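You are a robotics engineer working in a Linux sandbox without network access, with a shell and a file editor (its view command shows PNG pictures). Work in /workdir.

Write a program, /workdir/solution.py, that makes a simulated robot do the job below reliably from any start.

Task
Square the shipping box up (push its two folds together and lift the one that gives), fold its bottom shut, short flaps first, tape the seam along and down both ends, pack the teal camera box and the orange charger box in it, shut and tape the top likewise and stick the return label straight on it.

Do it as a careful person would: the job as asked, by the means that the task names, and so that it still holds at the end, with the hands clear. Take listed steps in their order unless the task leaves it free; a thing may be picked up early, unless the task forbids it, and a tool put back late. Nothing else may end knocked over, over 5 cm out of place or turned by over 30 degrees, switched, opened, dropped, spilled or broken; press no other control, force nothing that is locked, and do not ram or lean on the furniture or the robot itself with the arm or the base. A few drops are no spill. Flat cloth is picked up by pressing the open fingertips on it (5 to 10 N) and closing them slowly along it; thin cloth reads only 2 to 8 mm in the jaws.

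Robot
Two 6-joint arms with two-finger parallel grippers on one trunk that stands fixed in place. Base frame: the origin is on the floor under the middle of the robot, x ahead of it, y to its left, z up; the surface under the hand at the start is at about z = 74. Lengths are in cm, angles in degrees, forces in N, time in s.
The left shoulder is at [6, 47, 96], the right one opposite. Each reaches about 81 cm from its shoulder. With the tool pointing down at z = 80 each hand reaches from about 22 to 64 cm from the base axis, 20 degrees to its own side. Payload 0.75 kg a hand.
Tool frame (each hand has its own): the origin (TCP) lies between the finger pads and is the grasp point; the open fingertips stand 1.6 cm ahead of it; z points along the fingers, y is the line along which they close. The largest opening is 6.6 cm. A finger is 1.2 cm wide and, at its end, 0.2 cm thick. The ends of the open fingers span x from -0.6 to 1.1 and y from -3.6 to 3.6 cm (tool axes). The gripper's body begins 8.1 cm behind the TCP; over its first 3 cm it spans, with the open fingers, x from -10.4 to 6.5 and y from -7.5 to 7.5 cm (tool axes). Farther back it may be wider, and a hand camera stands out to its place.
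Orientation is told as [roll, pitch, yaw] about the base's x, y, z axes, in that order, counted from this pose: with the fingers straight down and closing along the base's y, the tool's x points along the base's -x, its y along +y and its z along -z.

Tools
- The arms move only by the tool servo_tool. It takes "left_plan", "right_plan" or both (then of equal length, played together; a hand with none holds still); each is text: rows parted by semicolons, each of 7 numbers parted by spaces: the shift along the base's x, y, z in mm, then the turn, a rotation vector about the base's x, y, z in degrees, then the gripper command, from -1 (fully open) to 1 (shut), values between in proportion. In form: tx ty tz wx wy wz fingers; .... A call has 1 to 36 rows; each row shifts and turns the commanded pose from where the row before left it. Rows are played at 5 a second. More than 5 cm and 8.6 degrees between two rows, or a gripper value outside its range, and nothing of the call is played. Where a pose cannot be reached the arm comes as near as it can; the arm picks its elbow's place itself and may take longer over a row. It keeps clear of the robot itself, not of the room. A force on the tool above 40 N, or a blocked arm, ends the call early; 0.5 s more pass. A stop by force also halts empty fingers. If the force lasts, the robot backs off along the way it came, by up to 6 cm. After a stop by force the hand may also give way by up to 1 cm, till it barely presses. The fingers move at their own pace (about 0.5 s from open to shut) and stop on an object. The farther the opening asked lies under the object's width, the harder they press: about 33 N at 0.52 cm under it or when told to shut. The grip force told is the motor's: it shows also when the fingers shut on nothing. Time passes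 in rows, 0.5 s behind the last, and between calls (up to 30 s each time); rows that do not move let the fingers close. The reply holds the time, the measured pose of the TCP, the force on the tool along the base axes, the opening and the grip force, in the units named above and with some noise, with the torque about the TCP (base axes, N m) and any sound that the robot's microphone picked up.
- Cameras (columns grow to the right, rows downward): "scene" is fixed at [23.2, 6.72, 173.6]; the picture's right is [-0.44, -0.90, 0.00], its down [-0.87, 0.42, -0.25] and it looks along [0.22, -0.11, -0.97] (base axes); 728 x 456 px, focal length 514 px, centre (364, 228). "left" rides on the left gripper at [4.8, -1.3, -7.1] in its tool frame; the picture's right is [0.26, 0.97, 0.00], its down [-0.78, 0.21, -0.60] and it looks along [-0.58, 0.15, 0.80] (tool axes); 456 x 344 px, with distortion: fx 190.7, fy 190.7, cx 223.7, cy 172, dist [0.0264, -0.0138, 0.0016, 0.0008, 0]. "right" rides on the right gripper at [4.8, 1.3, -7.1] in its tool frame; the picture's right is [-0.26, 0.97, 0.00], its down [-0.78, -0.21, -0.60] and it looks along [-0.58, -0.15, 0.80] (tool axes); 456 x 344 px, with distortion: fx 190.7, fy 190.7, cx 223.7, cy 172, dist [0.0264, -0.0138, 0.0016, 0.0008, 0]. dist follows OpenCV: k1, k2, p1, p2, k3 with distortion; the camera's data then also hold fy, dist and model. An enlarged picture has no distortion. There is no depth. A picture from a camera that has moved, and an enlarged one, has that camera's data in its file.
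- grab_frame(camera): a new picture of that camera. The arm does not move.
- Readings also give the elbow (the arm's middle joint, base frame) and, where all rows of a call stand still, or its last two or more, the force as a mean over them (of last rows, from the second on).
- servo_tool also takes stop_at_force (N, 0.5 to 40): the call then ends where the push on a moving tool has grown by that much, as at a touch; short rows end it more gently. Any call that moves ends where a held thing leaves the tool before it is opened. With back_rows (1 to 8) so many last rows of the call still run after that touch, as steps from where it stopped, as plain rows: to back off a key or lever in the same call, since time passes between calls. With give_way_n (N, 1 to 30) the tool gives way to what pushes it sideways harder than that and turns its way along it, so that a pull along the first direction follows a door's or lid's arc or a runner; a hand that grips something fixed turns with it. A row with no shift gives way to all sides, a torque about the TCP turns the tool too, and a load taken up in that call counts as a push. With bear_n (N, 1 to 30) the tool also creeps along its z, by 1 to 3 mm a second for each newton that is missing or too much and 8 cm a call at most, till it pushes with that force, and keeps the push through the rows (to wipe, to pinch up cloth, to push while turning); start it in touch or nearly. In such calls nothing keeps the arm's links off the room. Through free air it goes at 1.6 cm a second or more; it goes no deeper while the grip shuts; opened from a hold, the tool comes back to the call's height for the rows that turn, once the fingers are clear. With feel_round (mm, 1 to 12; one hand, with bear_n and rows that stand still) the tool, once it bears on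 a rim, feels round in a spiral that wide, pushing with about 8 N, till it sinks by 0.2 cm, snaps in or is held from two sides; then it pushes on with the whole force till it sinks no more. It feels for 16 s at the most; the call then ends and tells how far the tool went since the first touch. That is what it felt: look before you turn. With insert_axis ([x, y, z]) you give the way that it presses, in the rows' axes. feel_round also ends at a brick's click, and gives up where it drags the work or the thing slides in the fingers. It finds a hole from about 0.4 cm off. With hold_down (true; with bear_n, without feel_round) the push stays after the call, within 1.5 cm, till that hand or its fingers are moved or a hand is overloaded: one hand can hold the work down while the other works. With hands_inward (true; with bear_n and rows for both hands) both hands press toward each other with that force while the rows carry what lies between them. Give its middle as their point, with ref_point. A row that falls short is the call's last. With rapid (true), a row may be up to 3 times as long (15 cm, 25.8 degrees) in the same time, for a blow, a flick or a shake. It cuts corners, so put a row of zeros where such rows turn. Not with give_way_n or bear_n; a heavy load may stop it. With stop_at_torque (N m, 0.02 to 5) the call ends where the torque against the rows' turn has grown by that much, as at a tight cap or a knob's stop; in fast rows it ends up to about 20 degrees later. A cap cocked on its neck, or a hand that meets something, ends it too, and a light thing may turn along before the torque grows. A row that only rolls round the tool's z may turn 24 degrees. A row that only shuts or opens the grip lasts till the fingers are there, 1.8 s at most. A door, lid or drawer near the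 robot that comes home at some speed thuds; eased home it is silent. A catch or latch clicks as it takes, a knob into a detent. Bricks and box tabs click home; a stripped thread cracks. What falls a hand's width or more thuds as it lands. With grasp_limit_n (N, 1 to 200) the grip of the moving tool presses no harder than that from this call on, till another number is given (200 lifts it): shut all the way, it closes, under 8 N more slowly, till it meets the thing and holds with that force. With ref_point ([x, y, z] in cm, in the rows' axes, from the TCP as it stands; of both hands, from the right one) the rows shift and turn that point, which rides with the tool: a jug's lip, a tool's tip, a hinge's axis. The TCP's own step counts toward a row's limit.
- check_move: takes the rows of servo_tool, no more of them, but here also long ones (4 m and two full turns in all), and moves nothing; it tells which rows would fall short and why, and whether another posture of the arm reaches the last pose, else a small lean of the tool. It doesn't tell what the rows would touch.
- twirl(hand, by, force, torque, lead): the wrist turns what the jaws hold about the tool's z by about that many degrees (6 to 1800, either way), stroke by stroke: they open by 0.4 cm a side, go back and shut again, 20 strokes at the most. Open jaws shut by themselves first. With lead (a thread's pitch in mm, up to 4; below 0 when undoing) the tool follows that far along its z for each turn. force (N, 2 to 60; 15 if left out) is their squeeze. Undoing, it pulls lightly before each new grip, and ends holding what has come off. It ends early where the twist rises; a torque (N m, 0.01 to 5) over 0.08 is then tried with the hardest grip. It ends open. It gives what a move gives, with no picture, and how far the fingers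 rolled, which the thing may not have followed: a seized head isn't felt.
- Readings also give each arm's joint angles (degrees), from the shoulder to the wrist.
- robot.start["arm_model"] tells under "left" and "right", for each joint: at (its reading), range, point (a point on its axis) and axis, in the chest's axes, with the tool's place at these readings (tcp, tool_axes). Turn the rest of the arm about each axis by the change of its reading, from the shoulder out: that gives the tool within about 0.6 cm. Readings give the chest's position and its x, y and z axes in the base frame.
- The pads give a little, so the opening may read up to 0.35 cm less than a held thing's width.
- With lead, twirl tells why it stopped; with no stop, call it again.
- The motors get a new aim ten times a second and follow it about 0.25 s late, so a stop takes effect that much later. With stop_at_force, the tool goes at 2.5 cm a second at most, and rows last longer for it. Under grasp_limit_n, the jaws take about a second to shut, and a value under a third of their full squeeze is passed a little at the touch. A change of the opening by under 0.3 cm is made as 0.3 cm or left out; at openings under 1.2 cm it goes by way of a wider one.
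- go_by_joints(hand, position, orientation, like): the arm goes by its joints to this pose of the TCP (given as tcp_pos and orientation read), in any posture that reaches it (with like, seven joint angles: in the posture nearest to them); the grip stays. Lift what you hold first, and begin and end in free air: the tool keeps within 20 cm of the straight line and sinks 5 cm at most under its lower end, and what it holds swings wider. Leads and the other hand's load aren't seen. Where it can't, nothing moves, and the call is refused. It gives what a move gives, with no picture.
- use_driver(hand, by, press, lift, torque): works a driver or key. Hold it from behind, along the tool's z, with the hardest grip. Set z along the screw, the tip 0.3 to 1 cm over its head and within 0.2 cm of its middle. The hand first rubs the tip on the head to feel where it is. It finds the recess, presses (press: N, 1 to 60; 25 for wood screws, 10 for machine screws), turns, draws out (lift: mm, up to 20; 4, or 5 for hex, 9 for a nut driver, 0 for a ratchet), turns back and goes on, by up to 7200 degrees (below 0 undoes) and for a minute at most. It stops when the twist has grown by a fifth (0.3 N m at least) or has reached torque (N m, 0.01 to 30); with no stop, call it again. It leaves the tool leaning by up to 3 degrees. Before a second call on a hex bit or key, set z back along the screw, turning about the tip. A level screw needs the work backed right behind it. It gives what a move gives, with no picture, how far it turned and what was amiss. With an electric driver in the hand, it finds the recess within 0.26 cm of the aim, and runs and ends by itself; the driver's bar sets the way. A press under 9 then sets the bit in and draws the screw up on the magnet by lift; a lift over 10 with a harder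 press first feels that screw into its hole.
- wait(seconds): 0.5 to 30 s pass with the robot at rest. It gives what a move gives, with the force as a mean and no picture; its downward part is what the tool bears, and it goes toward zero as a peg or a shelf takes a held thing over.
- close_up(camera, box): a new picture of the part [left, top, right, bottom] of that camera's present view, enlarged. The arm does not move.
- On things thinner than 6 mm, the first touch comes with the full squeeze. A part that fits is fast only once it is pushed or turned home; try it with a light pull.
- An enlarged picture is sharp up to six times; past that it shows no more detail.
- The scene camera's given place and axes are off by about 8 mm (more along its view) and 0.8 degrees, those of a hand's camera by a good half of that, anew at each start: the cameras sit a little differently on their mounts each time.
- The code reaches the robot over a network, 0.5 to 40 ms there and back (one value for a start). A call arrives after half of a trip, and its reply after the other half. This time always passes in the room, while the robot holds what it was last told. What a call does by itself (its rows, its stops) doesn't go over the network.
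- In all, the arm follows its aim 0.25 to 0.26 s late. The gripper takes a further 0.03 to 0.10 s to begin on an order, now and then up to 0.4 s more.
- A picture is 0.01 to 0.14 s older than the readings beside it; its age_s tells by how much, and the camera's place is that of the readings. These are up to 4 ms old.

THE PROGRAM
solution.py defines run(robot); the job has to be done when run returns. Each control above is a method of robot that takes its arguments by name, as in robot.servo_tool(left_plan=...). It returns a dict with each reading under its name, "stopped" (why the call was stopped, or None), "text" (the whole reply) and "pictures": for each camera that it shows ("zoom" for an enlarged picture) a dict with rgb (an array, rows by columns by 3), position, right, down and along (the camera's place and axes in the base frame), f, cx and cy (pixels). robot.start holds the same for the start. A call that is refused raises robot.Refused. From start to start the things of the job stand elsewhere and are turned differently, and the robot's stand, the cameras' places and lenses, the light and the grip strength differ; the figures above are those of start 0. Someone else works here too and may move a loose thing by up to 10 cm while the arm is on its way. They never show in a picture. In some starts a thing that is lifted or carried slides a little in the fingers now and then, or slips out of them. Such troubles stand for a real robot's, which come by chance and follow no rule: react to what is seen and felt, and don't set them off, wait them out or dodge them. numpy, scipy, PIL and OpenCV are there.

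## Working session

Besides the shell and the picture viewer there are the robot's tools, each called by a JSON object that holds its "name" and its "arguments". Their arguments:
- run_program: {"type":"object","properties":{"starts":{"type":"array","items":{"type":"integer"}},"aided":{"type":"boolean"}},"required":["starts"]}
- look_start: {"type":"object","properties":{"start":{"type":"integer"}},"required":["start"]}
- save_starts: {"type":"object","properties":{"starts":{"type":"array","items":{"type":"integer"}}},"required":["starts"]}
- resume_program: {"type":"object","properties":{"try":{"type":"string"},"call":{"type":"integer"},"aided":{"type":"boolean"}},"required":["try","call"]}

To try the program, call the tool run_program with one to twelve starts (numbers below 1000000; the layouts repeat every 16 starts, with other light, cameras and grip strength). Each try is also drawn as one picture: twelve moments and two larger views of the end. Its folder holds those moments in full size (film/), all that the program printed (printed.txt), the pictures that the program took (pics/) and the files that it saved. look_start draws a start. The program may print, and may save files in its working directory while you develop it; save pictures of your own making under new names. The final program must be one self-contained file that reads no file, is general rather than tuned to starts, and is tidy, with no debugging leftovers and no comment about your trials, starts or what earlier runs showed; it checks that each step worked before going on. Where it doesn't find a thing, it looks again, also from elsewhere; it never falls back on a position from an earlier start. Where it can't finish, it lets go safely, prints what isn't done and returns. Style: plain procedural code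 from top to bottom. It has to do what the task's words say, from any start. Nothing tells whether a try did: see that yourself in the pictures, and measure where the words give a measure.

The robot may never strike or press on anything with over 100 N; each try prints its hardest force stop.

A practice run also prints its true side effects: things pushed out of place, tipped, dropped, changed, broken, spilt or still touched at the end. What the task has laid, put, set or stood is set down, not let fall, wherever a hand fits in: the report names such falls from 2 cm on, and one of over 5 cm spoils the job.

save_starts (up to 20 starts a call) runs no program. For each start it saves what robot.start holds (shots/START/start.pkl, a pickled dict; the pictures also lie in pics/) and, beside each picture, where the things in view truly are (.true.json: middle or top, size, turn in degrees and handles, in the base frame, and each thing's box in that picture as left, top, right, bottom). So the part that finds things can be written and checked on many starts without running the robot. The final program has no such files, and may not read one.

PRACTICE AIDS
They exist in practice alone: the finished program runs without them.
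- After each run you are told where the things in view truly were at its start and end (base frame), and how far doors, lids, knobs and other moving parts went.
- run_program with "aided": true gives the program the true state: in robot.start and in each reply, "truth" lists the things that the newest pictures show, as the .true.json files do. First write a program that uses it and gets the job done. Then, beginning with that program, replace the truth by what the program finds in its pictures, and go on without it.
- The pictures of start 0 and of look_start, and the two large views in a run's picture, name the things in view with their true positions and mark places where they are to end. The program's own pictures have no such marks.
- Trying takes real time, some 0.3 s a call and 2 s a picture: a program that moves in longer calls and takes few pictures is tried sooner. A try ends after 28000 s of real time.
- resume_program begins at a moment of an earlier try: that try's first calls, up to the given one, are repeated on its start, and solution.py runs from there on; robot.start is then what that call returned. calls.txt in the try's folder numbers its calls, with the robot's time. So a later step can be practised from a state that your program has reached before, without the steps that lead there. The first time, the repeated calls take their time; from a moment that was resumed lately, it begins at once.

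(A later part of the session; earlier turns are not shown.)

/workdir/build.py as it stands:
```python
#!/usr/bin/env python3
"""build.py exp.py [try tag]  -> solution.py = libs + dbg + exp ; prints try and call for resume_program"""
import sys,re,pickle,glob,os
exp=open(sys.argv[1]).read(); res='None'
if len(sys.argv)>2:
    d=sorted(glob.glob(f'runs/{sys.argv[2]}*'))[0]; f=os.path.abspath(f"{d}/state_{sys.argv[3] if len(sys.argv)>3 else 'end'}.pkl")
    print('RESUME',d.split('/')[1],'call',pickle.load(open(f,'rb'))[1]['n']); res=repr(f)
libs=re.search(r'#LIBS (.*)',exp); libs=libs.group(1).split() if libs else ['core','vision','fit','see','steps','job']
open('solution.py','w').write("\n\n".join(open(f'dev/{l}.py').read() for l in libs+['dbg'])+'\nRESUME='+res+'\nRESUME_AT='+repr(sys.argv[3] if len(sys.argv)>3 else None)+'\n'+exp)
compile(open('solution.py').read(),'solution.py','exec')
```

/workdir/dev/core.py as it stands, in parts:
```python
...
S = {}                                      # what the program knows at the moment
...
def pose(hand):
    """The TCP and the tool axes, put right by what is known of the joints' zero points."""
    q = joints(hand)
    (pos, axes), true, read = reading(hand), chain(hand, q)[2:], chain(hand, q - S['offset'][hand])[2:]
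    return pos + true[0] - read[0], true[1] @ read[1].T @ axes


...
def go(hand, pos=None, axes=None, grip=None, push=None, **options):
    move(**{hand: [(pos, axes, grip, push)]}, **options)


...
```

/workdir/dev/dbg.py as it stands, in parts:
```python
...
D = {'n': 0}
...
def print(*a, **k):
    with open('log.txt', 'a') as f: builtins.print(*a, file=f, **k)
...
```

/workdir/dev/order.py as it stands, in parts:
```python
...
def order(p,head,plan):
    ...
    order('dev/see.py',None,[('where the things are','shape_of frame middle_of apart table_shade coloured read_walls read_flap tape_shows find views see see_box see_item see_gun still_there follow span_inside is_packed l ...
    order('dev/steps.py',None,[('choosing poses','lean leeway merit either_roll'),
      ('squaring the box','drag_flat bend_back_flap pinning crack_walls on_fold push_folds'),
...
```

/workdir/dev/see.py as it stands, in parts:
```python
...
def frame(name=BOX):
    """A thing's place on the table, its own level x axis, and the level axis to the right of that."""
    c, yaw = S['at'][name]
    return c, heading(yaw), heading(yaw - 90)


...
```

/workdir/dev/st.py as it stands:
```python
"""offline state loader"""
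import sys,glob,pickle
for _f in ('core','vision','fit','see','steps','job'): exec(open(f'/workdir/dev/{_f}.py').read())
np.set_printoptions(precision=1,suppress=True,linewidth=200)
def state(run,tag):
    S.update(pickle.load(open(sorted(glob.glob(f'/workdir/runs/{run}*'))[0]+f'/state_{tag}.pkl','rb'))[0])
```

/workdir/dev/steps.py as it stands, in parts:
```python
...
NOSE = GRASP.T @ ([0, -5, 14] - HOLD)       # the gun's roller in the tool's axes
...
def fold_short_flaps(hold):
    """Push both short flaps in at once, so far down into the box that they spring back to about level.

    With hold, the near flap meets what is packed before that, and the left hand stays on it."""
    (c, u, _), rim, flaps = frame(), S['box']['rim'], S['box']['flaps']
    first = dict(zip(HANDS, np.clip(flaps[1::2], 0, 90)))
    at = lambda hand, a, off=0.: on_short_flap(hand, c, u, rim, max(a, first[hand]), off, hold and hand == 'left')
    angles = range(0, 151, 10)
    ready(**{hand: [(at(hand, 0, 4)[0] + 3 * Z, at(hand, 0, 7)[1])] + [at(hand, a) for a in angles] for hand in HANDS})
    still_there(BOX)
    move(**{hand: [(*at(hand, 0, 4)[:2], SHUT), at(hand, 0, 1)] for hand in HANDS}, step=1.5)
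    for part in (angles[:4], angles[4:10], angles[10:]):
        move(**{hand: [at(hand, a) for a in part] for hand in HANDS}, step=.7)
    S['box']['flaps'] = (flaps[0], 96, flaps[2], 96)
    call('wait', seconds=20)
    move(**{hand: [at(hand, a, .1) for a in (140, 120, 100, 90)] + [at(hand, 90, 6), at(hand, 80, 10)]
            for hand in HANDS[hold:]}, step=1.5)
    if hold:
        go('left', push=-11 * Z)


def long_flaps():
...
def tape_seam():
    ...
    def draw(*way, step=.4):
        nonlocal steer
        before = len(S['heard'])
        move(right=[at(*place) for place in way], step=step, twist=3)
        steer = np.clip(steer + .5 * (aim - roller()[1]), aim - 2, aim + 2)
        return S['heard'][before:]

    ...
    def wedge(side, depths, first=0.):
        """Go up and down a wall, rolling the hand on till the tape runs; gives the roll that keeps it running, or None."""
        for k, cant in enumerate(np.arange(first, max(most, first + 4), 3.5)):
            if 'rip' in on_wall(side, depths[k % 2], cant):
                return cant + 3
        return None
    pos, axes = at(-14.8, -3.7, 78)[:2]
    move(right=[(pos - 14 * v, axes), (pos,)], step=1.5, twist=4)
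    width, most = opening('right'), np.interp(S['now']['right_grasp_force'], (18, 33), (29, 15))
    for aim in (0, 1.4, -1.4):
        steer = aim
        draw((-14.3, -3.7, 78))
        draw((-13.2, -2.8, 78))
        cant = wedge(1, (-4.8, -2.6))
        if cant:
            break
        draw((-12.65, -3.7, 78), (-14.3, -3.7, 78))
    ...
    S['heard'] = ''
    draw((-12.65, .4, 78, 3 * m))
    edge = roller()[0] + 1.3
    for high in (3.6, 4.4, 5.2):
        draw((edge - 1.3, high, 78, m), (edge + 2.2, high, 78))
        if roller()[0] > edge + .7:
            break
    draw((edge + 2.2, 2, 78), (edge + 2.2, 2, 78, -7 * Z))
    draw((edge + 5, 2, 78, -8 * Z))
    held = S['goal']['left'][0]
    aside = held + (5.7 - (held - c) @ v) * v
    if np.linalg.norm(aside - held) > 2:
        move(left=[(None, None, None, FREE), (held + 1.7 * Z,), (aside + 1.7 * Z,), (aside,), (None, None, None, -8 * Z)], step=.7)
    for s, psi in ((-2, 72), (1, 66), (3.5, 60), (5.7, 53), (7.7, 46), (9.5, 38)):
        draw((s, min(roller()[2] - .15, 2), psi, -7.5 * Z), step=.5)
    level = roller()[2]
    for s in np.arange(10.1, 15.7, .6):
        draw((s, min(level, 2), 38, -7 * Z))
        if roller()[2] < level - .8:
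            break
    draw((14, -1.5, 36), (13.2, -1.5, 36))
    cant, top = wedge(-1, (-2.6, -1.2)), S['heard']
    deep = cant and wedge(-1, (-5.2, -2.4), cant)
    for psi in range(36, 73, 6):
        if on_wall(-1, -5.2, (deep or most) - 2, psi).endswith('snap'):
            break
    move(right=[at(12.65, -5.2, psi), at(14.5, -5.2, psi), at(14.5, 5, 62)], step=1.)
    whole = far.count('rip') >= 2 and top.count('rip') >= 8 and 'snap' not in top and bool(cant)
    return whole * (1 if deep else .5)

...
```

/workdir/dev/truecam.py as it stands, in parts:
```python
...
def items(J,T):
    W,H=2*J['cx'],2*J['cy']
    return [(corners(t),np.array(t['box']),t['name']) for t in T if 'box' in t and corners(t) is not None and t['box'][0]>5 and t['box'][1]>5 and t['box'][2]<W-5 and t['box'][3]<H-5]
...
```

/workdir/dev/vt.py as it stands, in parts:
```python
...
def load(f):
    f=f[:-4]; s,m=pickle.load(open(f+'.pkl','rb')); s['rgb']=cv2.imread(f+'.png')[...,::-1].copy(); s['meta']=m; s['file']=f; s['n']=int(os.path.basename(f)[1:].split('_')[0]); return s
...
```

```bash
cd /workdir; cat tt | head -30; ./tt 120_start42 1 | cut -c1-150
```

```text
#!/usr/bin/env python3
"""tt RUN k : roller trace of the k-th tape_seam, in the box's axes (s, lateral, z)"""
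import sys,json
exec(open('/workdir/dev/st.py').read())
d=sorted(glob.glob(f'/workdir/runs/{sys.argv[1].rstrip(chr(47))}*'))[0]; st,D=pickle.load(open(d+f'/state_tape_seam{sys.argv[2]}.pkl','rb')); S.update(st)
c,m,v=frame(); rim=S['box']['rim']+.2; B=np.array([m,v,Z]); f=lambda v,n=1:' '.join(f'{x:.{n}f}' for x in v); lo,hi=(list(map(int,sys.argv[3:]))+[0,99][len(sys.argv)-3:])
w0=None; lastx=''
for l in open(d+'/data.jsonl'):
    j=json.loads(l)
    if j['n']<=D['n']: continue
    if 'tape_seam' not in j['by']: break
    r=S['now']=j['r']; pos,axes=pose('right'); gp,ga=map(np.array,j['goal']['right']); w0=w0 or r['right_width']
    if not lo<=j['n']-D['n']<=hi: continue
    T={t['name']:t for t in r.get('truth',[])}; t=T.get('shipping box'); x=f"{f(t['centre'])} y{t['yaw']:.0f} t{t['tilt']}" if t else ''
    g=T.get('red tape gun'); G=f(B@(np.array(g['centre'])-c-rim*Z)) if g else ''
    print(j['n']-D['n'],'goal',f(B@(gp+ga@NOSE-c-rim*Z)),'|at',f(B@(pos+axes@NOSE-c-rim*Z)),'|F',f(B@r['right_contact_force'],0),'tz %.2f'%(axes.T@r['right_wrist_torque'])[2],'w',r['right_width'],'|G',G,r.get('heard') or '',x if x!=lastx else ''); lastx=x
1 goal -14.8 -0.0 -3.7 |at -15.0 0.4 -2.6 |F 13 -5 -5 tz 0.05 w 2.18 |G -16.8 1.5 12.2  40.9 -20.6 87.0 y-4 t89
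2 goal -14.3 -0.0 -3.7 |at -14.3 0.0 -3.8 |F -17 6 -7 tz 0.15 w 2.18 |G -16.5 1.3 10.8  
3 goal -13.2 -0.0 -2.8 |at -13.5 0.0 -2.8 |F -17 6 -7 tz 0.13 w 2.18 |G -15.7 1.2 11.8  
4 goal -12.7 -0.0 -4.8 |at -12.2 0.2 -4.3 |F -5 2 -1 tz -0.39 w 2.18 |G -14.8 1.4 10.4  
5 goal -11.4 -0.2 -2.6 |at -11.5 -0.1 -2.8 |F -7 2 -11 tz -0.56 w 2.21 |G -15.0 1.3 11.8  
6 goal -10.1 -0.2 -4.8 |at -10.2 -0.1 -3.9 |F -4 1 0 tz -0.65 w 2.3 |G -14.9 1.2 10.5  
7 goal -8.9 -0.1 -2.4 |at -9.3 -0.2 -2.5 |F -9 2 -12 tz -0.66 w 2.35 |G -15.2 1.3 11.7  
8 goal -7.6 -0.1 -4.4 |at -8.1 -0.2 -3.5 |F -2 1 -0 tz -0.74 w 2.47 |G -15.0 1.4 10.5 rip 
9 goal -6.6 -0.1 -4.6 |at -7.4 -0.1 -3.9 |F 2 -2 -1 tz -0.88 w 2.52 |G -15.1 1.4 9.9  
10 goal -6.2 -0.1 -2.3 |at -7.1 -0.2 -2.5 |F -9 1 -12 tz -0.85 w 2.54 |G -15.2 1.4 11.2 rip 
11 goal -5.9 0.0 -0.4 |at -7.0 -0.3 -0.5 |F -11 2 -11 tz -0.86 w 2.57 |G -15.3 1.4 13.0 rip 
12 goal -5.5 0.1 1.1 |at -6.8 -0.2 0.9 |F -9 0 -11 tz -0.85 w 2.59 |G -15.3 1.5 14.2  
13 goal -12.6 0.3 0.4 |at -12.0 0.6 0.7 |F -17 6 -6 tz -0.03 w 2.18 |G -14.8 2.3 14.7  
14 goal -8.5 -0.0 3.6 |at -8.6 0.2 3.6 |F -16 5 -5 tz 0.16 w 2.18 |G -11.0 1.8 17.5  
15 goal -8.5 -0.1 2.0 |at -8.5 -0.2 2.1 |F -3 0 5 tz -0.03 w 2.18 |G -10.7 1.3 16.2  
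16 goal -5.7 -0.0 2.0 |at -6.6 -0.0 2.1 |F -11 2 2 tz -0.18 w 2.18 |G -8.6 1.5 16.2  
17 goal -5.7 -0.0 2.0 |at -6.4 0.2 2.1 |F -8 3 1 tz -0.10 w 2.18 |G -8.4 1.6 16.2  40.9 -20.3 87.0 y-4 t90
18 goal -2.0 -0.0 2.0 |at -2.5 -0.2 2.2 |F -11 4 -0 tz -0.11 w 2.18 |G -3.2 1.4 16.3 snap, rip, rip 41.0 -19.9 87.1 y-4 t90
19 goal 1.0 0.1 2.0 |at 0.7 -0.1 2.1 |F -8 4 -0 tz -0.28 w 2.18 |G 1.4 1.4 16.2 rip, rip 41.0 -19.8 87.1 y-4 t90
20 goal 3.5 0.1 1.9 |at 3.3 -0.1 2.1 |F -8 5 1 tz -0.34 w 2.18 |G 5.4 1.5 16.0 rip 41.0 -19.7 87.1 y-4 t90
21 goal 5.7 0.1 1.9 |at 5.6 0.1 2.0 |F -7 3 -0 tz -0.35 w 2.18 |G 9.3 1.4 15.7 rip 
22 goal 7.7 0.1 1.9 |at 7.8 -0.1 1.9 |F -7 5 0 tz -0.43 w 2.18 |G 13.0 1.4 14.9 rip 
23 goal 9.5 0.1 1.8 |at 9.5 -0.1 1.8 |F -3 3 3 tz -0.45 w 2.18 |G 16.4 1.2 14.0 rip 
24 goal 10.1 0.2 1.8 |at 10.2 -0.0 1.7 |F -6 6 -1 tz -0.44 w 2.18 |G 17.0 1.3 13.9 rip 
25 goal 10.7 0.2 1.8 |at 10.8 0.0 1.7 |F -6 7 -2 tz -0.45 w 2.18 |G 17.6 1.3 13.9  
26 goal 11.3 0.2 1.8 |at 11.5 -0.0 1.7 |F -6 7 -2 tz -0.41 w 2.18 |G 18.3 1.3 14.0  
27 goal 11.9 0.2 1.8 |at 13.1 0.1 1.0 |F -3 6 -4 tz 0.30 w 2.18 |G 19.5 1.4 13.5  
28 goal 12.5 0.2 1.8 |at 13.9 -0.2 0.2 |F -6 8 -7 tz 0.28 w 2.18 |G 19.8 1.2 12.7  
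29 goal 13.2 0.2 -1.5 |at 13.3 0.3 -0.7 |F 4 -6 -2 tz 0.39 w 2.18 |G 20.9 1.3 11.0  
30 goal 12.6 0.1 -2.6 |at 11.9 0.1 -1.4 |F 4 -1 2 tz 0.69 w 2.3 |G 20.0 1.1 9.3  
31 goal 11.8 0.0 -0.3 |at 11.1 0.1 0.6 |F -0 2 -14 tz 0.79 w 2.38 |G 19.9 1.0 10.5  
32 goal 11.0 0.0 -0.7 |at 10.5 -0.0 0.2 |F 2 -0 3 tz 0.77 w 2.47 |G 19.9 1.0 9.2  
33 goal 10.2 -0.0 1.7 |at 10.0 0.1 2.4 |F 0 2 -14 tz 0.97 w 2.57 |G 19.9 1.2 10.5  
34 goal 9.5 -0.1 1.4 |at 9.7 0.1 1.7 |F 3 -0 3 tz 1.04 w 2.62 |G 20.0 1.2 9.3  41.0 -19.6 87.1 y-4 t90
35 goal 8.9 -0.2 3.9 |at 9.1 0.1 3.9 |F 0 2 -14 tz 1.14 w 2.76 |G 20.1 1.3 10.5  
36 goal 8.4 -0.2 3.6 |at 8.9 0.0 3.2 |F 4 -0 3 tz 1.28 w 2.81 |G 20.2 1.3 9.3 rip 41.1 -19.6 87.1 y-4 t90
37 goal 7.9 -0.3 2.0 |at 8.9 0.2 1.4 |F 5 1 4 tz 1.33 w 2.83 |G 20.4 1.3 6.8 rip 41.4 -19.6 87.1 y-4 t90
38 goal 7.8 -0.4 2.3 |at 8.5 -0.2 1.6 |F 1 7 -7 tz 1.25 w 2.83 |G 20.1 1.1 6.8  42.0 -19.6 87.1 y-3 t90
39 goal 7.1 -0.4 1.8 |at 7.8 0.0 1.8 |F 7 2 -13 tz 1.29 w 2.86 |G 18.9 1.3 7.8  42.2 -19.6 87.1 y-3 t90
40 goal 6.4 -0.4 1.2 |at 7.1 0.0 1.4 |F 8 1 -10 tz 1.20 w 2.86 |G 17.7 1.3 8.4  
41 goal 5.7 -0.5 0.5 |at 6.1 0.0 1.0 |F 5 1 -14 tz 1.11 w 2.86 |G 16.0 1.2 8.9 snap 43.0 -19.6 87.1 y-2 t90
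42 goal 14.5 -0.5 5.0 |at 14.0 -0.3 6.0 |F -2 3 -10 tz 0.20 w 2.64 |G 17.7 1.1 18.2  
```

```bash
cd /workdir; cat > dev/t_top2.py <<'E'
import sys,json
exec(open('/workdir/dev/st.py').read())
for d in sorted(glob.glob('runs/119*')+glob.glob('runs/120*')+glob.glob('runs/118*')):
  for k in range(1,5):
    try: st,D=pickle.load(open(d+f'/state_tape_seam{k}.pkl','rb'))
    except Exception: continue
    S.update(st); c,m,v=frame(); rim=S['box']['rim']+.2; B=np.array([m,v,Z]); rows=[]
    for l in open(d+'/data.jsonl'):
        j=json.loads(l)
        if j['n']<=D['n']: continue
        if 'tape_seam' not in j['by']: break
        r=S['now']=j['r']; pos,axes=pose('right'); rows.append((B@(pos+axes@NOSE-c-rim*Z),j['push']['right'],(r.get('heard') or '').replace('rip','r').replace('snap','S').replace(', ',''),B@r['right_contact_force'],r['right_grasp_force']))
    i=next((i for i,x in enumerate(rows) if x[1][2]==-8),None)
    if i is None: continue
    print(d[5:8],d[14:],k,'g%.0f'%rows[i][4],'wall',''.join(x[2] or '-' for x in rows[i-7:i-3]),'edge %.1f'%(rows[i-3][0][0]+1.3),'|',' '.join('%.1f/%.1f/%.0f%s'%(x[0][0],x[0][2],x[3][2],x[2]) for x in (rows[i-1],rows[i],rows[i+2] if rows[i+1][1][2]==-8 else rows[i+1])))
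E
python3 dev/t_top2.py
```

```text
118 26 1 g33 wall rrr- edge -10.4 | -7.4/1.8/1 -5.3/1.8/-0r -2.5/1.8/1r
118 26 2 g33 wall -rr- edge -10.2 | -8.0/1.9/2 -5.8/1.7/-2r -2.5/1.7/-1rr
118 28 1 g26 wall --rr edge -10.5 | -8.7/2.8/11r -6.8/2.8/6r -3.2/2.7/4r
118 28 2 g26 wall rSrSrrr edge -10.6 | -8.7/2.2/8r -6.8/2.2/2r -2.7/2.1/0rr
118 31 1 g33 wall rr-r edge -10.6 | -8.6/1.8/3r -6.6/1.8/1r -2.4/1.7/3rr
118 31 2 g33 wall rr-r edge -10.5 | -8.6/1.9/3 -6.4/1.7/-2rr -2.5/1.6/-0rr
119 20 1 g33 wall rrr- edge -10.6 | -8.9/1.8/3 -6.9/1.7/2rr -2.8/1.7/1rr
119 20 2 g34 wall rrr- edge -10.4 | -7.4/1.7/3 -5.3/1.6/-3r -2.7/1.5/-0rr
119 23 1 g33 wall rr-r edge -10.4 | -8.8/1.9/5r -6.5/1.9/2r -2.6/1.8/2rr
119 23 2 g33 wall -rr- edge -10.7 | -8.4/1.6/2r -6.4/1.6/-1r -3.1/1.6/1rr
119 32 1 g33 wall rrr- edge -10.4 | -7.6/1.8/2 -5.8/1.6/-1rr -2.6/1.5/2rr
119 32 2 g33 wall rrr- edge -10.0 | -6.6/1.9/2 -4.1/1.6/-3r -2.1/1.5/-2r
119 40 1 g26 wall -r-r edge -10.9 | -9.0/1.8/4r -7.1/1.8/2r -3.0/1.8/2rr
119 40 2 g26 wall -r-r edge -10.9 | -8.6/2.1/5r -6.8/2.1/1r -2.7/2.1/-1rr
119 41 1 g33 wall -r-r edge -10.6 | -8.6/2.1/6r -6.4/2.1/2r -2.6/2.0/2rr
119 41 2 g33 wall rrr- edge -10.5 | -8.1/1.7/1 -5.7/1.4/-3r -2.7/1.3/-0rr
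119 44 1 g33 wall r-rr edge -10.7 | -9.0/1.9/4r -6.7/1.8/3r -2.4/1.7/2rr
119 44 2 g33 wall rrr- edge -10.7 | -8.9/1.8/2 -6.5/1.6/-2rr -2.6/1.6/-1rr
120 18 1 g29 wall r-rr edge -10.9 | -9.2/2.4/6r -7.2/2.3/3r -2.4/2.3/1rr
120 18 2 g29 wall rr-r edge -10.8 | -9.0/1.8/2 -7.2/1.7/-0r -2.8/1.7/-1rrr
120 27 1 g33 wall r-r- edge -10.5 | -8.3/1.9/2 -5.8/1.4/-1r -2.5/1.4/-0r
120 27 2 g33 wall rSrSrrr edge -10.7 | -8.5/1.9/6r -6.7/1.9/2r -3.0/1.9/2rr
120 30 1 g33 wall rrr- edge -10.5 | -8.2/1.8/1 -6.1/1.5/-1r -2.7/1.5/0rr
120 30 2 g33 wall rrr- edge -10.3 | -8.1/2.0/3 -5.7/1.5/-3rr -2.5/1.5/-0rr
120 42 1 g22 wall -rr- edge -10.7 | -8.5/2.1/5 -6.6/2.1/2 -2.5/2.2/-0Srr
120 42 2 g22 wall --rr edge -10.4 | -7.4/2.6/5 -5.7/2.5/5r -2.6/2.4/3rr
120 42 3 g22 wall --rr edge -10.3 | -8.1/2.5/8 -6.3/2.4/5r -2.6/2.4/2rr
120 42 4 g23 wall -SrSrrr edge -10.5 | -8.8/2.1/5r -6.8/2.1/1r -2.5/2.1/-0rr
```

```bash
cd /workdir; ./tt 120_start42 2 27 60 | cut -c1-150 | sed 's/goal [^|]*|//'; ./tt 120_start42 3 27 60 | cut -c1-150| sed 's/goal [^|]*|//'
```

```text
27 at 12.2 -0.0 1.7 |F -7 5 -2 tz -0.52 w 2.18 |G 18.9 0.8 13.8  42.9 -20.2 87.1 y-2 t90
28 at 14.2 -0.1 0.2 |F -4 2 -3 tz 0.25 w 2.18 |G 20.1 0.8 12.4  
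29 at 13.6 0.6 -1.0 |F 6 -6 -2 tz 0.44 w 2.18 |G 20.9 1.1 10.5  
30 at 12.4 0.0 -1.7 |F 3 1 2 tz 0.71 w 2.28 |G 20.2 0.6 8.8  
31 at 11.4 -0.1 0.5 |F -2 1 -13 tz 0.76 w 2.4 |G 19.9 0.6 10.0  
32 at 11.0 0.0 -0.0 |F 3 0 2 tz 0.87 w 2.45 |G 20.1 0.7 8.8  
33 at 10.3 0.2 2.1 |F 0 2 -15 tz 0.92 w 2.54 |G 20.0 0.9 10.0  
34 at 10.1 0.0 1.5 |F 4 0 4 tz 1.02 w 2.62 |G 20.1 0.9 8.8  
35 at 9.5 0.1 3.4 |F 2 2 -15 tz 1.20 w 2.74 |G 20.2 1.0 9.8  
36 at 9.5 -0.0 2.9 |F 4 -0 3 tz 1.26 w 2.76 |G 20.4 0.9 8.7 rip 43.0 -20.2 87.1 y-2 t90
37 at 8.7 -0.3 1.2 |F 3 0 4 tz 1.20 w 2.78 |G 19.9 0.7 6.4  44.3 -20.1 87.1 y1 t90
38 at 8.4 0.1 5.3 |F 2 1 -16 tz 1.15 w 2.83 |G 20.0 1.1 9.5  45.1 -20.0 87.1 y2 t90
39 at 8.2 -0.3 1.9 |F 1 1 -2 tz 0.82 w 2.83 |G 19.5 0.7 6.7  
40 at 7.5 -0.1 1.5 |F 4 1 -11 tz 0.80 w 2.83 |G 18.5 0.9 7.2  
41 at 6.8 -0.2 1.1 |F 4 1 -10 tz 0.81 w 2.83 |G 17.1 0.9 7.9  
42 at 6.3 -0.0 0.7 |F 7 -2 -7 tz 0.89 w 2.83 |G 16.0 1.0 8.4 snap 45.1 -19.9 87.1 y2 t90
43 at 14.5 -0.1 5.5 |F -2 2 -11 tz 0.23 w 2.64 |G 18.1 1.0 17.2  
27 at 12.2 -0.1 1.7 |F -7 4 0 tz -0.48 w 2.18 |G 18.9 0.9 13.8  45.1 -19.9 87.1 y2 t90
28 at 13.8 0.1 0.9 |F -4 3 -5 tz 0.47 w 2.16 |G 20.0 1.1 13.0  
29 at 13.6 0.3 -1.1 |F 6 -4 -4 tz 0.51 w 2.18 |G 20.9 1.1 10.4  
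30 at 12.2 0.0 -1.7 |F 3 2 2 tz 0.77 w 2.3 |G 20.0 0.9 8.7  
31 at 11.2 -0.2 0.4 |F -2 1 -14 tz 0.69 w 2.42 |G 19.8 0.9 9.8  
32 at 11.0 0.2 -0.2 |F 3 -0 3 tz 0.85 w 2.47 |G 20.1 1.1 8.7  
33 at 10.3 -0.0 2.0 |F 1 3 -14 tz 0.88 w 2.59 |G 20.1 0.9 9.8 rip 
34 at 10.1 0.0 -1.4 |F 3 0 4 tz 1.09 w 2.64 |G 20.1 1.0 6.0  
35 at 9.3 -0.0 2.4 |F 4 1 -14 tz 1.07 w 2.78 |G 20.1 1.2 8.7 rip 
36 at 9.4 0.0 -0.2 |F 2 1 4 tz 1.01 w 2.78 |G 20.1 1.1 6.0  
37 at 8.8 0.1 -0.3 |F 6 1 -11 tz 1.08 w 2.78 |G 19.0 1.3 6.7  
38 at 8.1 0.2 -0.1 |F 5 1 -12 tz 0.80 w 2.81 |G 17.8 1.3 7.7 snap 45.6 -19.9 87.1 y2 t90
39 at 14.5 -0.4 5.6 |F -3 1 -10 tz 0.18 w 2.59 |G 17.9 0.9 17.5  45.5 -19.9 87.1 y2 t90
```

```bash
cd /workdir; python3 - <<'E'
import glob,json,collections
g=collections.defaultdict(float)
for d in glob.glob('runs/*/data.jsonl'):
    st=int(d.split('start')[1].split('/')[0].split('_')[0])
    if g.get(st): continue
    for l in open(d):
        r=json.loads(l)['r']
        if r['right_width']<3: g[st]=max(g[st],r['right_grasp_force'])
print(sorted((round(v),k) for k,v in g.items() if v>5))
def edit(p,*pairs):
    s=open(p).read()
    for a,b in pairs:
        assert a in s,(p,a)
        s=s.replace(a,b)
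    open(p,'w').write(s)
edit('dev/steps.py',("""    draw((edge + 5, 2, 78, -8 * Z))
""","""    for ahead, push in ((5, 8), (1.8, 9.5), (4.6, 10.5), (1.8, 11.5)):
        draw((edge + ahead, 2, 78, -push * Z))
        if 'rip' in S['heard']:
            break
"""),
("""    draw((14, -1.5, 36), (13.2, -1.5, 36))
""","""    go('left', push=-11 * Z)
    draw((14, -1.5, 36), (13.2, -1.5, 36))
"""))
E
sed -n '/^def tape_seam/,/^# ---/p' dev/steps.py | sed -n '46,75p'; rm -rf runs/0[0-9][0-9]_* runs/10[0-6]_*; du -sh runs
```

```text
[(17, 7), (19, 3), (20, 19), (22, 9), (22, 25), (23, 8), (23, 42), (24, 16), (25, 1), (25, 2), (26, 0), (26, 6), (26, 10), (26, 11), (26, 14), (26, 26), (27, 28), (27, 40), (30, 18), (33, 4), (34, 5), (34, 13), (34, 20), (34, 23), (34, 24), (34, 27), (34, 30), (34, 31), (34, 32), (34, 41), (34, 44)]
    else:
        return 0
    far = ''.join(on_wall(1, z, cant + k) for k, z in enumerate((-5.2, -3, -1.2, .2))).split('snap')[-1]
    S['heard'] = ''
    draw((-12.65, .4, 78, 3 * m))
    edge = roller()[0] + 1.3
    for high in (3.6, 4.4, 5.2):
        draw((edge - 1.3, high, 78, m), (edge + 2.2, high, 78))
        if roller()[0] > edge + .7:
            break
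    draw((edge + 2.2, 2, 78), (edge + 2.2, 2, 78, -7 * Z))
    for ahead, push in ((5, 8), (1.8, 9.5), (4.6, 10.5), (1.8, 11.5)):
        draw((edge + ahead, 2, 78, -push * Z))
        if 'rip' in S['heard']:
            break
    held = S['goal']['left'][0]
    aside = held + (5.7 - (held - c) @ v) * v
    if np.linalg.norm(aside - held) > 2:
        move(left=[(None, None, None, FREE), (held + 1.7 * Z,), (aside + 1.7 * Z,), (aside,), (None, None, None, -8 * Z)], step=.7)
    for s, psi in ((-2, 72), (1, 66), (3.5, 60), (5.7, 53), (7.7, 46), (9.5, 38)):
        draw((s, min(roller()[2] - .15, 2), psi, -7.5 * Z), step=.5)
    level = roller()[2]
    for s in np.arange(10.1, 15.7, .6):
        draw((s, min(level, 2), 38, -7 * Z))
        if roller()[2] < level - .8:
            break
    go('left', push=-11 * Z)
    draw((14, -1.5, 36), (13.2, -1.5, 36))
    cant, top = wedge(-1, (-2.6, -1.2)), S['heard']
    deep = cant and wedge(-1, (-5.2, -2.4), cant)
4.2G	runs
```

```bash
cd /workdir; python3 build.py dev/all.py; cat dev/all.py
./bk e
```

```text
def exp(robot):
    job()
```

{"name": "run_program", "arguments": {"starts": [7,3,17,21,22,29], "aided": true}}

```text
start 7: the program ran to its end; ended at 1586 s after 794 calls; force stops 0; side effects: none; picture: runs/121_start7/film.png
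truly, at the start (base frame, cm): teal camera box middle [46.8, 18.8, 76.1], turned -142.0 degrees; shipping box inside top [47.1, -15.0, 82.3], turned -86.0 degrees; orange charger box middle [34.4, 9.1, 75.7], turned -115.0 degrees; return label middle [61.4, 13.7, 81.5], turned -108.0 degrees; shipping box front bottom flap middle [42.4, -15.3, 74.2], turned to 0.0 degrees (shut 90.0, open 0.0); shipping box left bottom flap middle [42.6, -12.3, 74.8], turned to 0.0 degrees (shut 90.0, open 0.0); shipping box back bottom flap middle [43.7, -31.3, 75.1], turned to 0.0 degrees (shut 90.0, open 0.0); shipping box left wall middle [51.3, -11.6, 74.8], turned to 2.0 degrees (shut 90.0, open 0.0); shipping box back wall middle [52.8, -30.6, 75.1], turned to 178.0 degrees (shut 90.0, open 0.0); shipping box left top flap middle [60.0, -10.9, 74.8], turned to 0.0 degrees (shut 90.0, open 0.0); shipping box front top flap middle [60.6, -13.9, 74.2], turned to 0.0 degrees (shut 90.0, open 0.0); shipping box back top flap middle [61.9, -29.9, 75.1], turned to 0.0 degrees (shut 90.0, open 0.0); red tape gun middle [49.4, -52.8, 76.9], turned 5.0 degrees
truly, at the end (base frame, cm): shipping box middle [43.1, -19.1, 79.2], turned 175.0 degrees; teal camera box middle [38.1, -11.5, 76.8], turned 85.0 degrees; shipping box inside top [43.9, -11.0, 74.8], turned 175.0 degrees; orange charger box middle [45.1, -11.8, 76.2], turned -95.0 degrees; return label middle [43.7, -15.6, 84.5], turned -96.0 degrees; shipping box front top flap middle [43.5, -15.1, 84.3], turned to 90.2 degrees (shut 90.0, open 0.0); shipping box right top flap middle [36.9, -10.4, 83.9], turned to 89.9 degrees (shut 90.0, open 0.0); shipping box left top flap middle [51.1, -11.6, 83.8], turned to 91.1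 degrees (shut 90.0, open 0.0); shipping box back top flap middle [44.4, -6.9, 84.3], turned to 90.0 degrees (shut 90.0, open 0.0); shipping box right wall middle [32.8, -10.0, 79.2], turned to 90.6 degrees (shut 90.0, open 0.0); shipping box front bottom flap middle [43.5, -15.1, 74.2], turned to 90.0 degrees (shut 90.0, open 0.0); shipping box left wall middle [55.1, -12.0, 79.2], turned to 90.6 degrees (shut 90.0, open 0.0)
truly, parts that move: shipping box front bottom flap turns from 90 (shut) to 0 (open) degrees: 0 at the start, -2.3 to 90.3 on the way, 90 at the end; shipping box left bottom flap turns from 90 (shut) to 0 (open) degrees: 0 at the start, -0.7 to 140.7 on the way, 89.7 at the end; shipping box back bottom flap turns from 90 (shut) to 0 (open) degrees: 0 at the start, -154 to 90.3 on the way, 90 at the end; shipping box left wall turns from 90 (shut) to 0 (open) degrees: 2 at the start, 2 to 134 on the way, 90.6 at the end; shipping box back wall turns from 90 (shut) to 0 (open) degrees: 178 at the start, 46 to 178 on the way, 89.4 at the end; shipping box left top flap turns from 90 (shut) to 0 (open) degrees: 0 at the start, -0.3 to 150.2 on the way, 91.1 at the end; shipping box front top flap turns from 90 (shut) to 0 (open) degrees: 0 at the start, -34.3 to 90.4 on the way, 90.2 at the end; shipping box back top flap turns from 90 (shut) to 0 (open) degrees: 0 at the start, -34.2 to 90.3 on the way, 90 at the end

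start 3: the program ran to its end; ended at 1587 s after 766 calls; force stops 1, the hardest at 40 N; side effects: none; picture: runs/121_start3/film.png
truly, at the start (base frame, cm): shipping box middle [41.5, 0.0, 74.2], turned -70.0 degrees; teal camera box middle [47.2, 26.9, 76.1], turned -158.0 degrees; shipping box inside top [37.3, -1.5, 82.3], turned -70.0 degrees; orange charger box middle [33.0, 24.6, 75.7], turned 14.0 degrees; return label middle [61.4, 30.5, 81.5], turned -112.0 degrees; shipping box left bottom flap middle [32.3, -0.1, 74.8], turned to 0.0 degrees (shut 90.0, open 0.0); shipping box front bottom flap middle [32.9, -3.1, 74.2], turned to 0.0 degrees (shut 90.0, open 0.0); shipping box left wall middle [40.5, 2.8, 74.8], turned to 2.0 degrees (shut 90.0, open 0.0); shipping box back bottom flap middle [38.3, -18.2, 75.1], turned to 0.0 degrees (shut 90.0, open 0.0); shipping box back wall middle [46.9, -15.1, 75.1], turned to 178.0 degrees (shut 90.0, open 0.0); shipping box left top flap middle [48.7, 5.8, 74.8], turned to 0.0 degrees (shut 90.0, open 0.0); shipping box front top flap middle [50.1, 3.0, 74.2], turned to 0.0 degrees (shut 90.0, open 0.0); shipping box back top flap middle [55.5, -12.0, 75.1], turned to 0.0 degrees (shut 90.0, open 0.0); label feeder middle [63.8, 29.5, 77.7], turned -112.0 degrees
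truly, at the end (base frame, cm): shipping box middle [44.0, -16.4, 79.2], turned 175.0 degrees; teal camera box middle [39.3, -8.5, 76.8], turned -95.0 degrees; shipping box inside top [44.7, -8.3, 74.8], turned 175.0 degrees; orange charger box middle [46.1, -9.4, 76.3], turned 85.0 degrees; return label middle [61.4, 30.5, 81.5], turned -112.0 degrees; red tape gun middle [50.4, -44.8, 76.9], turned 17.0 degrees; shipping box front top flap middle [44.4, -12.4, 84.3], turned to 90.2 degrees (shut 90.0, open 0.0)
truly, parts that move: shipping box left bottom flap turns from 90 (shut) to 0 (open) degrees: 0 at the start, 0 to 142.9 on the way, 89.7 at the end; shipping box front bottom flap turns from 90 (shut) to 0 (open) degrees: 0 at the start, -2.3 to 90.3 on the way, 90 at the end; shipping box left wall turns from 90 (shut) to 0 (open) degrees: 2 at the start, 2 to 133.8 on the way, 91.8 at the end; shipping box back bottom flap turns from 90 (shut) to 0 (open) degrees: 0 at the start, -154.1 to 90.3 on the way, 90 at the end; shipping box back wall turns from 90 (shut) to 0 (open) degrees: 178 at the start, 46.2 to 178 on the way, 88.2 at the end; shipping box left top flap turns from 90 (shut) to 0 (open) degrees: 0 at the start, -0.4 to 147.4 on the way, 90 at the end; shipping box front top flap turns from 90 (shut) to 0 (open) degrees: 0 at the start, -35 to 90.3 on the way, 90.2 at the end; shipping box back top flap turns from 90 (shut) to 0 (open) degrees: 0 at the start, -33.7 to 90.3 on the way, 90.3 at the end

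start 17: the program ran to its end; ended at 1633 s after 849 calls; force stops 0; side effects: none; picture: runs/121_start17/film.png
truly, at the start (base frame, cm): teal camera box middle [51.5, 8.2, 76.1], turned -76.0 degrees; shipping box inside top [49.1, -13.5, 82.3], turned -111.0 degrees; orange charger box middle [40.6, 10.9, 75.7], turned 138.0 degrees; return label middle [65.1, 12.1, 81.5], turned -85.0 degrees; shipping box back bottom flap middle [39.0, -26.8, 75.1], turned to 0.0 degrees (shut 90.0, open 0.0); shipping box back wall middle [47.6, -30.1, 75.1], turned to 178.0 degrees (shut 90.0, open 0.0); shipping box front bottom flap middle [44.7, -11.9, 74.2], turned to 0.0 degrees (shut 90.0, open 0.0); shipping box left bottom flap middle [46.1, -9.2, 74.8], turned to 0.0 degrees (shut 90.0, open 0.0); shipping box left wall middle [54.3, -12.3, 74.8], turned to 2.0 degrees (shut 90.0, open 0.0); shipping box back top flap middle [56.1, -33.3, 75.1], turned to 0.0 degrees (shut 90.0, open 0.0); shipping box front top flap middle [61.8, -18.4, 74.2], turned to 0.0 degrees (shut 90.0, open 0.0); shipping box left top flap middle [62.5, -15.4, 74.8], turned to 0.0 degrees (shut 90.0, open 0.0); red tape gun middle [53.0, -53.4, 76.9], turned 11.0 degrees; label feeder middle [67.7, 12.3, 77.7], turned -85.0 degrees
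truly, at the end (base frame, cm): shipping box middle [43.6, -19.3, 79.2], turned 172.0 degrees; teal camera box middle [38.5, -11.1, 76.8], turned -95.0 degrees; orange charger box middle [45.4, -12.2, 76.2], turned 84.0 degrees; return label middle [44.4, -15.0, 84.5], turned -97.0 degrees; shipping box front top flap middle [44.2, -15.2, 84.3], turned to 90.2 degrees (shut 90.0, open 0.0); shipping box right top flap middle [37.9, -10.4, 83.9], turned to 89.9 degrees (shut 90.0, open 0.0); shipping box left top flap middle [52.0, -12.0, 83.8], turned to 91.9 degrees (shut 90.0, open 0.0); shipping box back top flap middle [45.8, -7.1, 84.3], turned to 90.0 degrees (shut 90.0, open 0.0); shipping box right wall middle [33.9, -9.7, 79.2], turned to 91.8 degrees (shut 90.0, open 0.0); shipping box front bottom flap middle [44.2, -15.2, 74.2], turned to 90.0 degrees (shut 90.0, open 0.0); shipping box left wall middle [56.0, -12.6, 79.2], turned to 91.8 degrees (shut 90.0, open 0.0)
truly, parts that move: shipping box back bottom flap turns from 90 (shut) to 0 (open) degrees: 0 at the start, -151.4 to 90.3 on the way, 90 at the end; shipping box back wall turns from 90 (shut) to 0 (open) degrees: 178 at the start, 47 to 178 on the way, 88.2 at the end; shipping box front bottom flap turns from 90 (shut) to 0 (open) degrees: 0 at the start, -2.6 to 90.4 on the way, 90 at the end; shipping box left bottom flap turns from 90 (shut) to 0 (open) degrees: 0 at the start, -1 to 143 on the way, 89.7 at the end; shipping box left wall turns from 90 (shut) to 0 (open) degrees: 2 at the start, 2 to 133 on the way, 91.8 at the end; shipping box back top flap turns from 90 (shut) to 0 (open) degrees: 0 at the start, -33.4 to 90.3 on the way, 90 at the end; shipping box front top flap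 turns from 90 (shut) to 0 (open) degrees: 0 at the start, -33.8 to 90.5 on the way, 90.2 at the end; shipping box left top flap turns from 90 (shut) to 0 (open) degrees: 0 at the start, -0.3 to 151.2 on the way, 91.9 at the end

start 21: the program ran to its end; ended at 1511 s after 748 calls; force stops 0; side effects: none; picture: runs/121_start21/film.png
truly, at the start (base frame, cm): shipping box middle [45.7, -1.2, 74.2], turned -107.0 degrees; teal camera box middle [47.9, 23.3, 76.1], turned 136.0 degrees; shipping box inside top [41.5, 0.2, 82.3], turned -107.0 degrees; orange charger box middle [35.1, 18.8, 75.7], turned -146.0 degrees; return label middle [62.1, 21.7, 81.5], turned -84.0 degrees; shipping box back bottom flap middle [32.3, -13.8, 75.1], turned to 0.0 degrees (shut 90.0, open 0.0); shipping box back wall middle [41.0, -16.4, 75.1], turned to 178.0 degrees (shut 90.0, open 0.0); shipping box front bottom flap middle [37.0, 1.5, 74.2], turned to 0.0 degrees (shut 90.0, open 0.0); shipping box left bottom flap middle [38.3, 4.3, 74.8], turned to 0.0 degrees (shut 90.0, open 0.0); shipping box left wall middle [46.6, 1.7, 74.8], turned to 2.0 degrees (shut 90.0, open 0.0); shipping box back top flap middle [49.8, -19.1, 75.1], turned to 0.0 degrees (shut 90.0, open 0.0); label feeder middle [64.7, 22.0, 77.7], turned -84.0 degrees; shipping box front top flap middle [54.5, -3.8, 74.2], turned to 0.0 degrees (shut 90.0, open 0.0); shipping box left top flap middle [55.0, -0.8, 74.8], turned to 0.0 degrees (shut 90.0, open 0.0); red tape gun middle [48.9, -42.8, 76.9], turned -9.0 degrees
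truly, at the end (base frame, cm): shipping box middle [42.7, -19.5, 79.2], turned 174.0 degrees; teal camera box middle [37.7, -11.8, 76.8], turned 87.0 degrees; orange charger box middle [44.6, -12.5, 76.2], turned -95.0 degrees; return label middle [43.3, -15.5, 84.5], turned -95.0 degrees; shipping box front top flap middle [43.1, -15.4, 84.3], turned to 90.2 degrees (shut 90.0, open 0.0); shipping box right top flap middle [36.7, -10.8, 83.9], turned to 89.9 degrees (shut 90.0, open 0.0); shipping box left top flap middle [50.9, -12.0, 83.9], turned to 90.0 degrees (shut 90.0, open 0.0); shipping box back top flap middle [44.5, -7.3, 84.3], turned to 90.0 degrees (shut 90.0, open 0.0); shipping box right wall middle [32.7, -10.2, 79.2], turned to 91.7 degrees (shut 90.0, open 0.0); red tape gun middle [49.7, -42.8, 76.9], turned -8.0 degrees; shipping box front bottom flap middle [43.1, -15.4, 74.2], turned to 90.0 degrees (shut 90.0, open 0.0); shipping box left wall middle [54.9, -12.5, 79.2], turned to 91.7 degrees (shut 90.0, open 0.0)
truly, parts that move: shipping box back bottom flap turns from 90 (shut) to 0 (open) degrees: 0 at the start, -150.1 to 90.3 on the way, 90 at the end; shipping box back wall turns from 90 (shut) to 0 (open) degrees: 178 at the start, 45.4 to 178 on the way, 88.3 at the end; shipping box front bottom flap turns from 90 (shut) to 0 (open) degrees: 0 at the start, -3 to 90.4 on the way, 90 at the end; shipping box left bottom flap turns from 90 (shut) to 0 (open) degrees: 0 at the start, -0.7 to 144 on the way, 89.7 at the end; shipping box left wall turns from 90 (shut) to 0 (open) degrees: 2 at the start, 2 to 134.6 on the way, 91.7 at the end; shipping box back top flap turns from 90 (shut) to 0 (open) degrees: 0 at the start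, -33.9 to 90.3 on the way, 90 at the end; shipping box front top flap turns from 90 (shut) to 0 (open) degrees: 0 at the start, -34.9 to 90.3 on the way, 90.2 at the end; shipping box left top flap turns from 90 (shut) to 0 (open) degrees: 0 at the start, -0.4 to 148.1 on the way, 90 at the end

start 22: the program ran to its end; ended at 1562 s after 800 calls; force stops 0; side effects: none; picture: runs/121_start22/film.png
truly, at the start (base frame, cm): teal camera box middle [42.5, 23.0, 76.1], turned -7.0 degrees; shipping box inside top [42.4, -8.5, 82.3], turned -110.0 degrees; orange charger box middle [34.0, 11.5, 75.7], turned 100.0 degrees; return label middle [57.9, 18.6, 81.5], turned -100.0 degrees; shipping box back bottom flap middle [32.6, -21.9, 75.1], turned to 0.0 degrees (shut 90.0, open 0.0); shipping box front bottom flap middle [38.0, -6.9, 74.2], turned to 0.0 degrees (shut 90.0, open 0.0); shipping box left bottom flap middle [39.4, -4.2, 74.8], turned to 0.0 degrees (shut 90.0, open 0.0); shipping box back wall middle [41.2, -25.0, 75.1], turned to 178.0 degrees (shut 90.0, open 0.0); shipping box left wall middle [47.6, -7.1, 74.8], turned to 2.0 degrees (shut 90.0, open 0.0); shipping box back top flap middle [49.8, -28.1, 75.1], turned to 0.0 degrees (shut 90.0, open 0.0); shipping box left top flap middle [55.8, -10.1, 74.8], turned to 0.0 degrees (shut 90.0, open 0.0); shipping box front top flap middle [55.2, -13.1, 74.2], turned to 0.0 degrees (shut 90.0, open 0.0); label feeder middle [60.5, 18.1, 77.7], turned -100.0 degrees; shipping box leaflet middle [71.1, -15.5, 87.3], turned -99.0 degrees
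truly, at the end (base frame, cm): shipping box middle [42.1, -18.7, 79.2], turned 174.0 degrees; teal camera box middle [37.7, -10.7, 76.8], turned 82.0 degrees; shipping box inside top [43.0, -10.5, 74.8], turned 174.0 degrees; orange charger box middle [44.2, -11.2, 76.2], turned 84.0 degrees; return label middle [57.9, 18.6, 81.5], turned -100.0 degrees; shipping box front top flap middle [42.5, -14.6, 84.3], turned to 90.2 degrees (shut 90.0, open 0.0); shipping box right top flap middle [36.2, -9.9, 83.9], turned to 90.0 degrees (shut 90.0, open 0.0); shipping box back top flap middle [44.0, -6.5, 84.3], turned to 90.3 degrees (shut 90.0, open 0.0); shipping box left top flap middle [50.4, -11.2, 83.8], turned to 92.0 degrees (shut 90.0, open 0.0); shipping box right wall middle [32.1, -9.4, 79.2], turned to 92.0 degrees (shut 90.0, open 0.0); shipping box front bottom flap middle [42.5, -14.6, 74.2], turned to 90.0 degrees (shut 90.0, open 0.0); shipping box left wall middle [54.4, -11.8, 79.2], turned to 92.0 degrees (shut 90.0, open 0.0)
truly, parts that move: shipping box back bottom flap turns from 90 (shut) to 0 (open) degrees: 0 at the start, -150.9 to 90.3 on the way, 90 at the end; shipping box front bottom flap turns from 90 (shut) to 0 (open) degrees: 0 at the start, -2.6 to 90.4 on the way, 90 at the end; shipping box left bottom flap turns from 90 (shut) to 0 (open) degrees: 0 at the start, -1.3 to 142.8 on the way, 89.7 at the end; shipping box back wall turns from 90 (shut) to 0 (open) degrees: 178 at the start, 46.3 to 178 on the way, 88 at the end; shipping box left wall turns from 90 (shut) to 0 (open) degrees: 2 at the start, 2 to 133.7 on the way, 92 at the end; shipping box back top flap turns from 90 (shut) to 0 (open) degrees: 0 at the start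, -34.5 to 90.3 on the way, 90.3 at the end; shipping box left top flap turns from 90 (shut) to 0 (open) degrees: 0 at the start, -0.4 to 151.4 on the way, 92 at the end; shipping box front top flap turns from 90 (shut) to 0 (open) degrees: 0 at the start, -33.9 to 90.5 on the way, 90.2 at the end

start 29: the program ran to its end; ended at 1619 s after 816 calls; force stops 0; side effects: none; picture: runs/121_start29/film.png
truly, at the start (base frame, cm): teal camera box middle [46.2, 13.9, 76.1], turned 179.0 degrees; shipping box inside top [45.3, -10.2, 82.3], turned -94.0 degrees; orange charger box middle [33.9, 19.7, 75.7], turned -175.0 degrees; return label middle [61.1, 14.5, 81.5], turned -89.0 degrees; shipping box left bottom flap middle [41.2, -6.9, 74.8], turned to 0.0 degrees (shut 90.0, open 0.0); shipping box front bottom flap middle [40.6, -9.9, 74.2], turned to 0.0 degrees (shut 90.0, open 0.0); shipping box left wall middle [50.0, -7.5, 74.8], turned to 2.0 degrees (shut 90.0, open 0.0); shipping box back bottom flap middle [39.5, -25.8, 75.1], turned to 0.0 degrees (shut 90.0, open 0.0); shipping box back wall middle [48.6, -26.4, 75.1], turned to 178.0 degrees (shut 90.0, open 0.0); shipping box left top flap middle [58.7, -8.1, 74.8], turned to 0.0 degrees (shut 90.0, open 0.0); shipping box front top flap middle [58.9, -11.1, 74.2], turned to 0.0 degrees (shut 90.0, open 0.0); shipping box back top flap middle [57.7, -27.1, 75.1], turned to 0.0 degrees (shut 90.0, open 0.0); label feeder middle [63.7, 14.5, 77.7], turned -89.0 degrees
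truly, at the end (base frame, cm): shipping box middle [43.3, -19.5, 79.2], turned 173.0 degrees; teal camera box middle [38.0, -11.5, 76.8], turned -93.0 degrees; shipping box inside top [44.2, -11.3, 74.8], turned 173.0 degrees; orange charger box middle [44.8, -12.2, 76.2], turned -96.0 degrees; return label middle [43.8, -15.4, 84.5], turned -96.0 degrees; shipping box front top flap middle [43.7, -15.4, 84.3], turned to 90.2 degrees (shut 90.0, open 0.0); shipping box right top flap middle [37.3, -10.6, 83.9], turned to 89.9 degrees (shut 90.0, open 0.0); shipping box left top flap middle [51.5, -12.1, 83.7], turned to 93.5 degrees (shut 90.0, open 0.0); shipping box back top flap middle [45.0, -7.3, 84.3], turned to 90.0 degrees (shut 90.0, open 0.0); shipping box right wall middle [33.3, -10.0, 79.2], turned to 91.1 degrees (shut 90.0, open 0.0); red tape gun middle [50.1, -48.2, 76.9], turned 15.0 degrees; shipping box front bottom flap middle [43.7, -15.4, 74.2], turned to 90.0 degrees (shut 90.0, open 0.0); shipping box left wall middle [55.5, -12.6, 79.2], turned to 91.1 degrees (shut 90.0, open 0.0)
truly, parts that move: shipping box left bottom flap turns from 90 (shut) to 0 (open) degrees: 0 at the start, -1.5 to 141.6 on the way, 89.7 at the end; shipping box front bottom flap turns from 90 (shut) to 0 (open) degrees: 0 at the start, -2 to 90.5 on the way, 90 at the end; shipping box left wall turns from 90 (shut) to 0 (open) degrees: 2 at the start, 2 to 133.3 on the way, 91.1 at the end; shipping box back bottom flap turns from 90 (shut) to 0 (open) degrees: 0 at the start, -149.6 to 90.4 on the way, 90 at the end; shipping box back wall turns from 90 (shut) to 0 (open) degrees: 178 at the start, 46.7 to 178 on the way, 88.9 at the end; shipping box left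 top flap turns from 90 (shut) to 0 (open) degrees: 0 at the start, -0.3 to 153.9 on the way, 93.5 at the end; shipping box front top flap turns from 90 (shut) to 0 (open) degrees: 0 at the start, -33.6 to 90.6 on the way, 90.2 at the end; shipping box back top flap turns from 90 (shut) to 0 (open) degrees: 0 at the start, -34.3 to 90.3 on the way, 90 at the end
```

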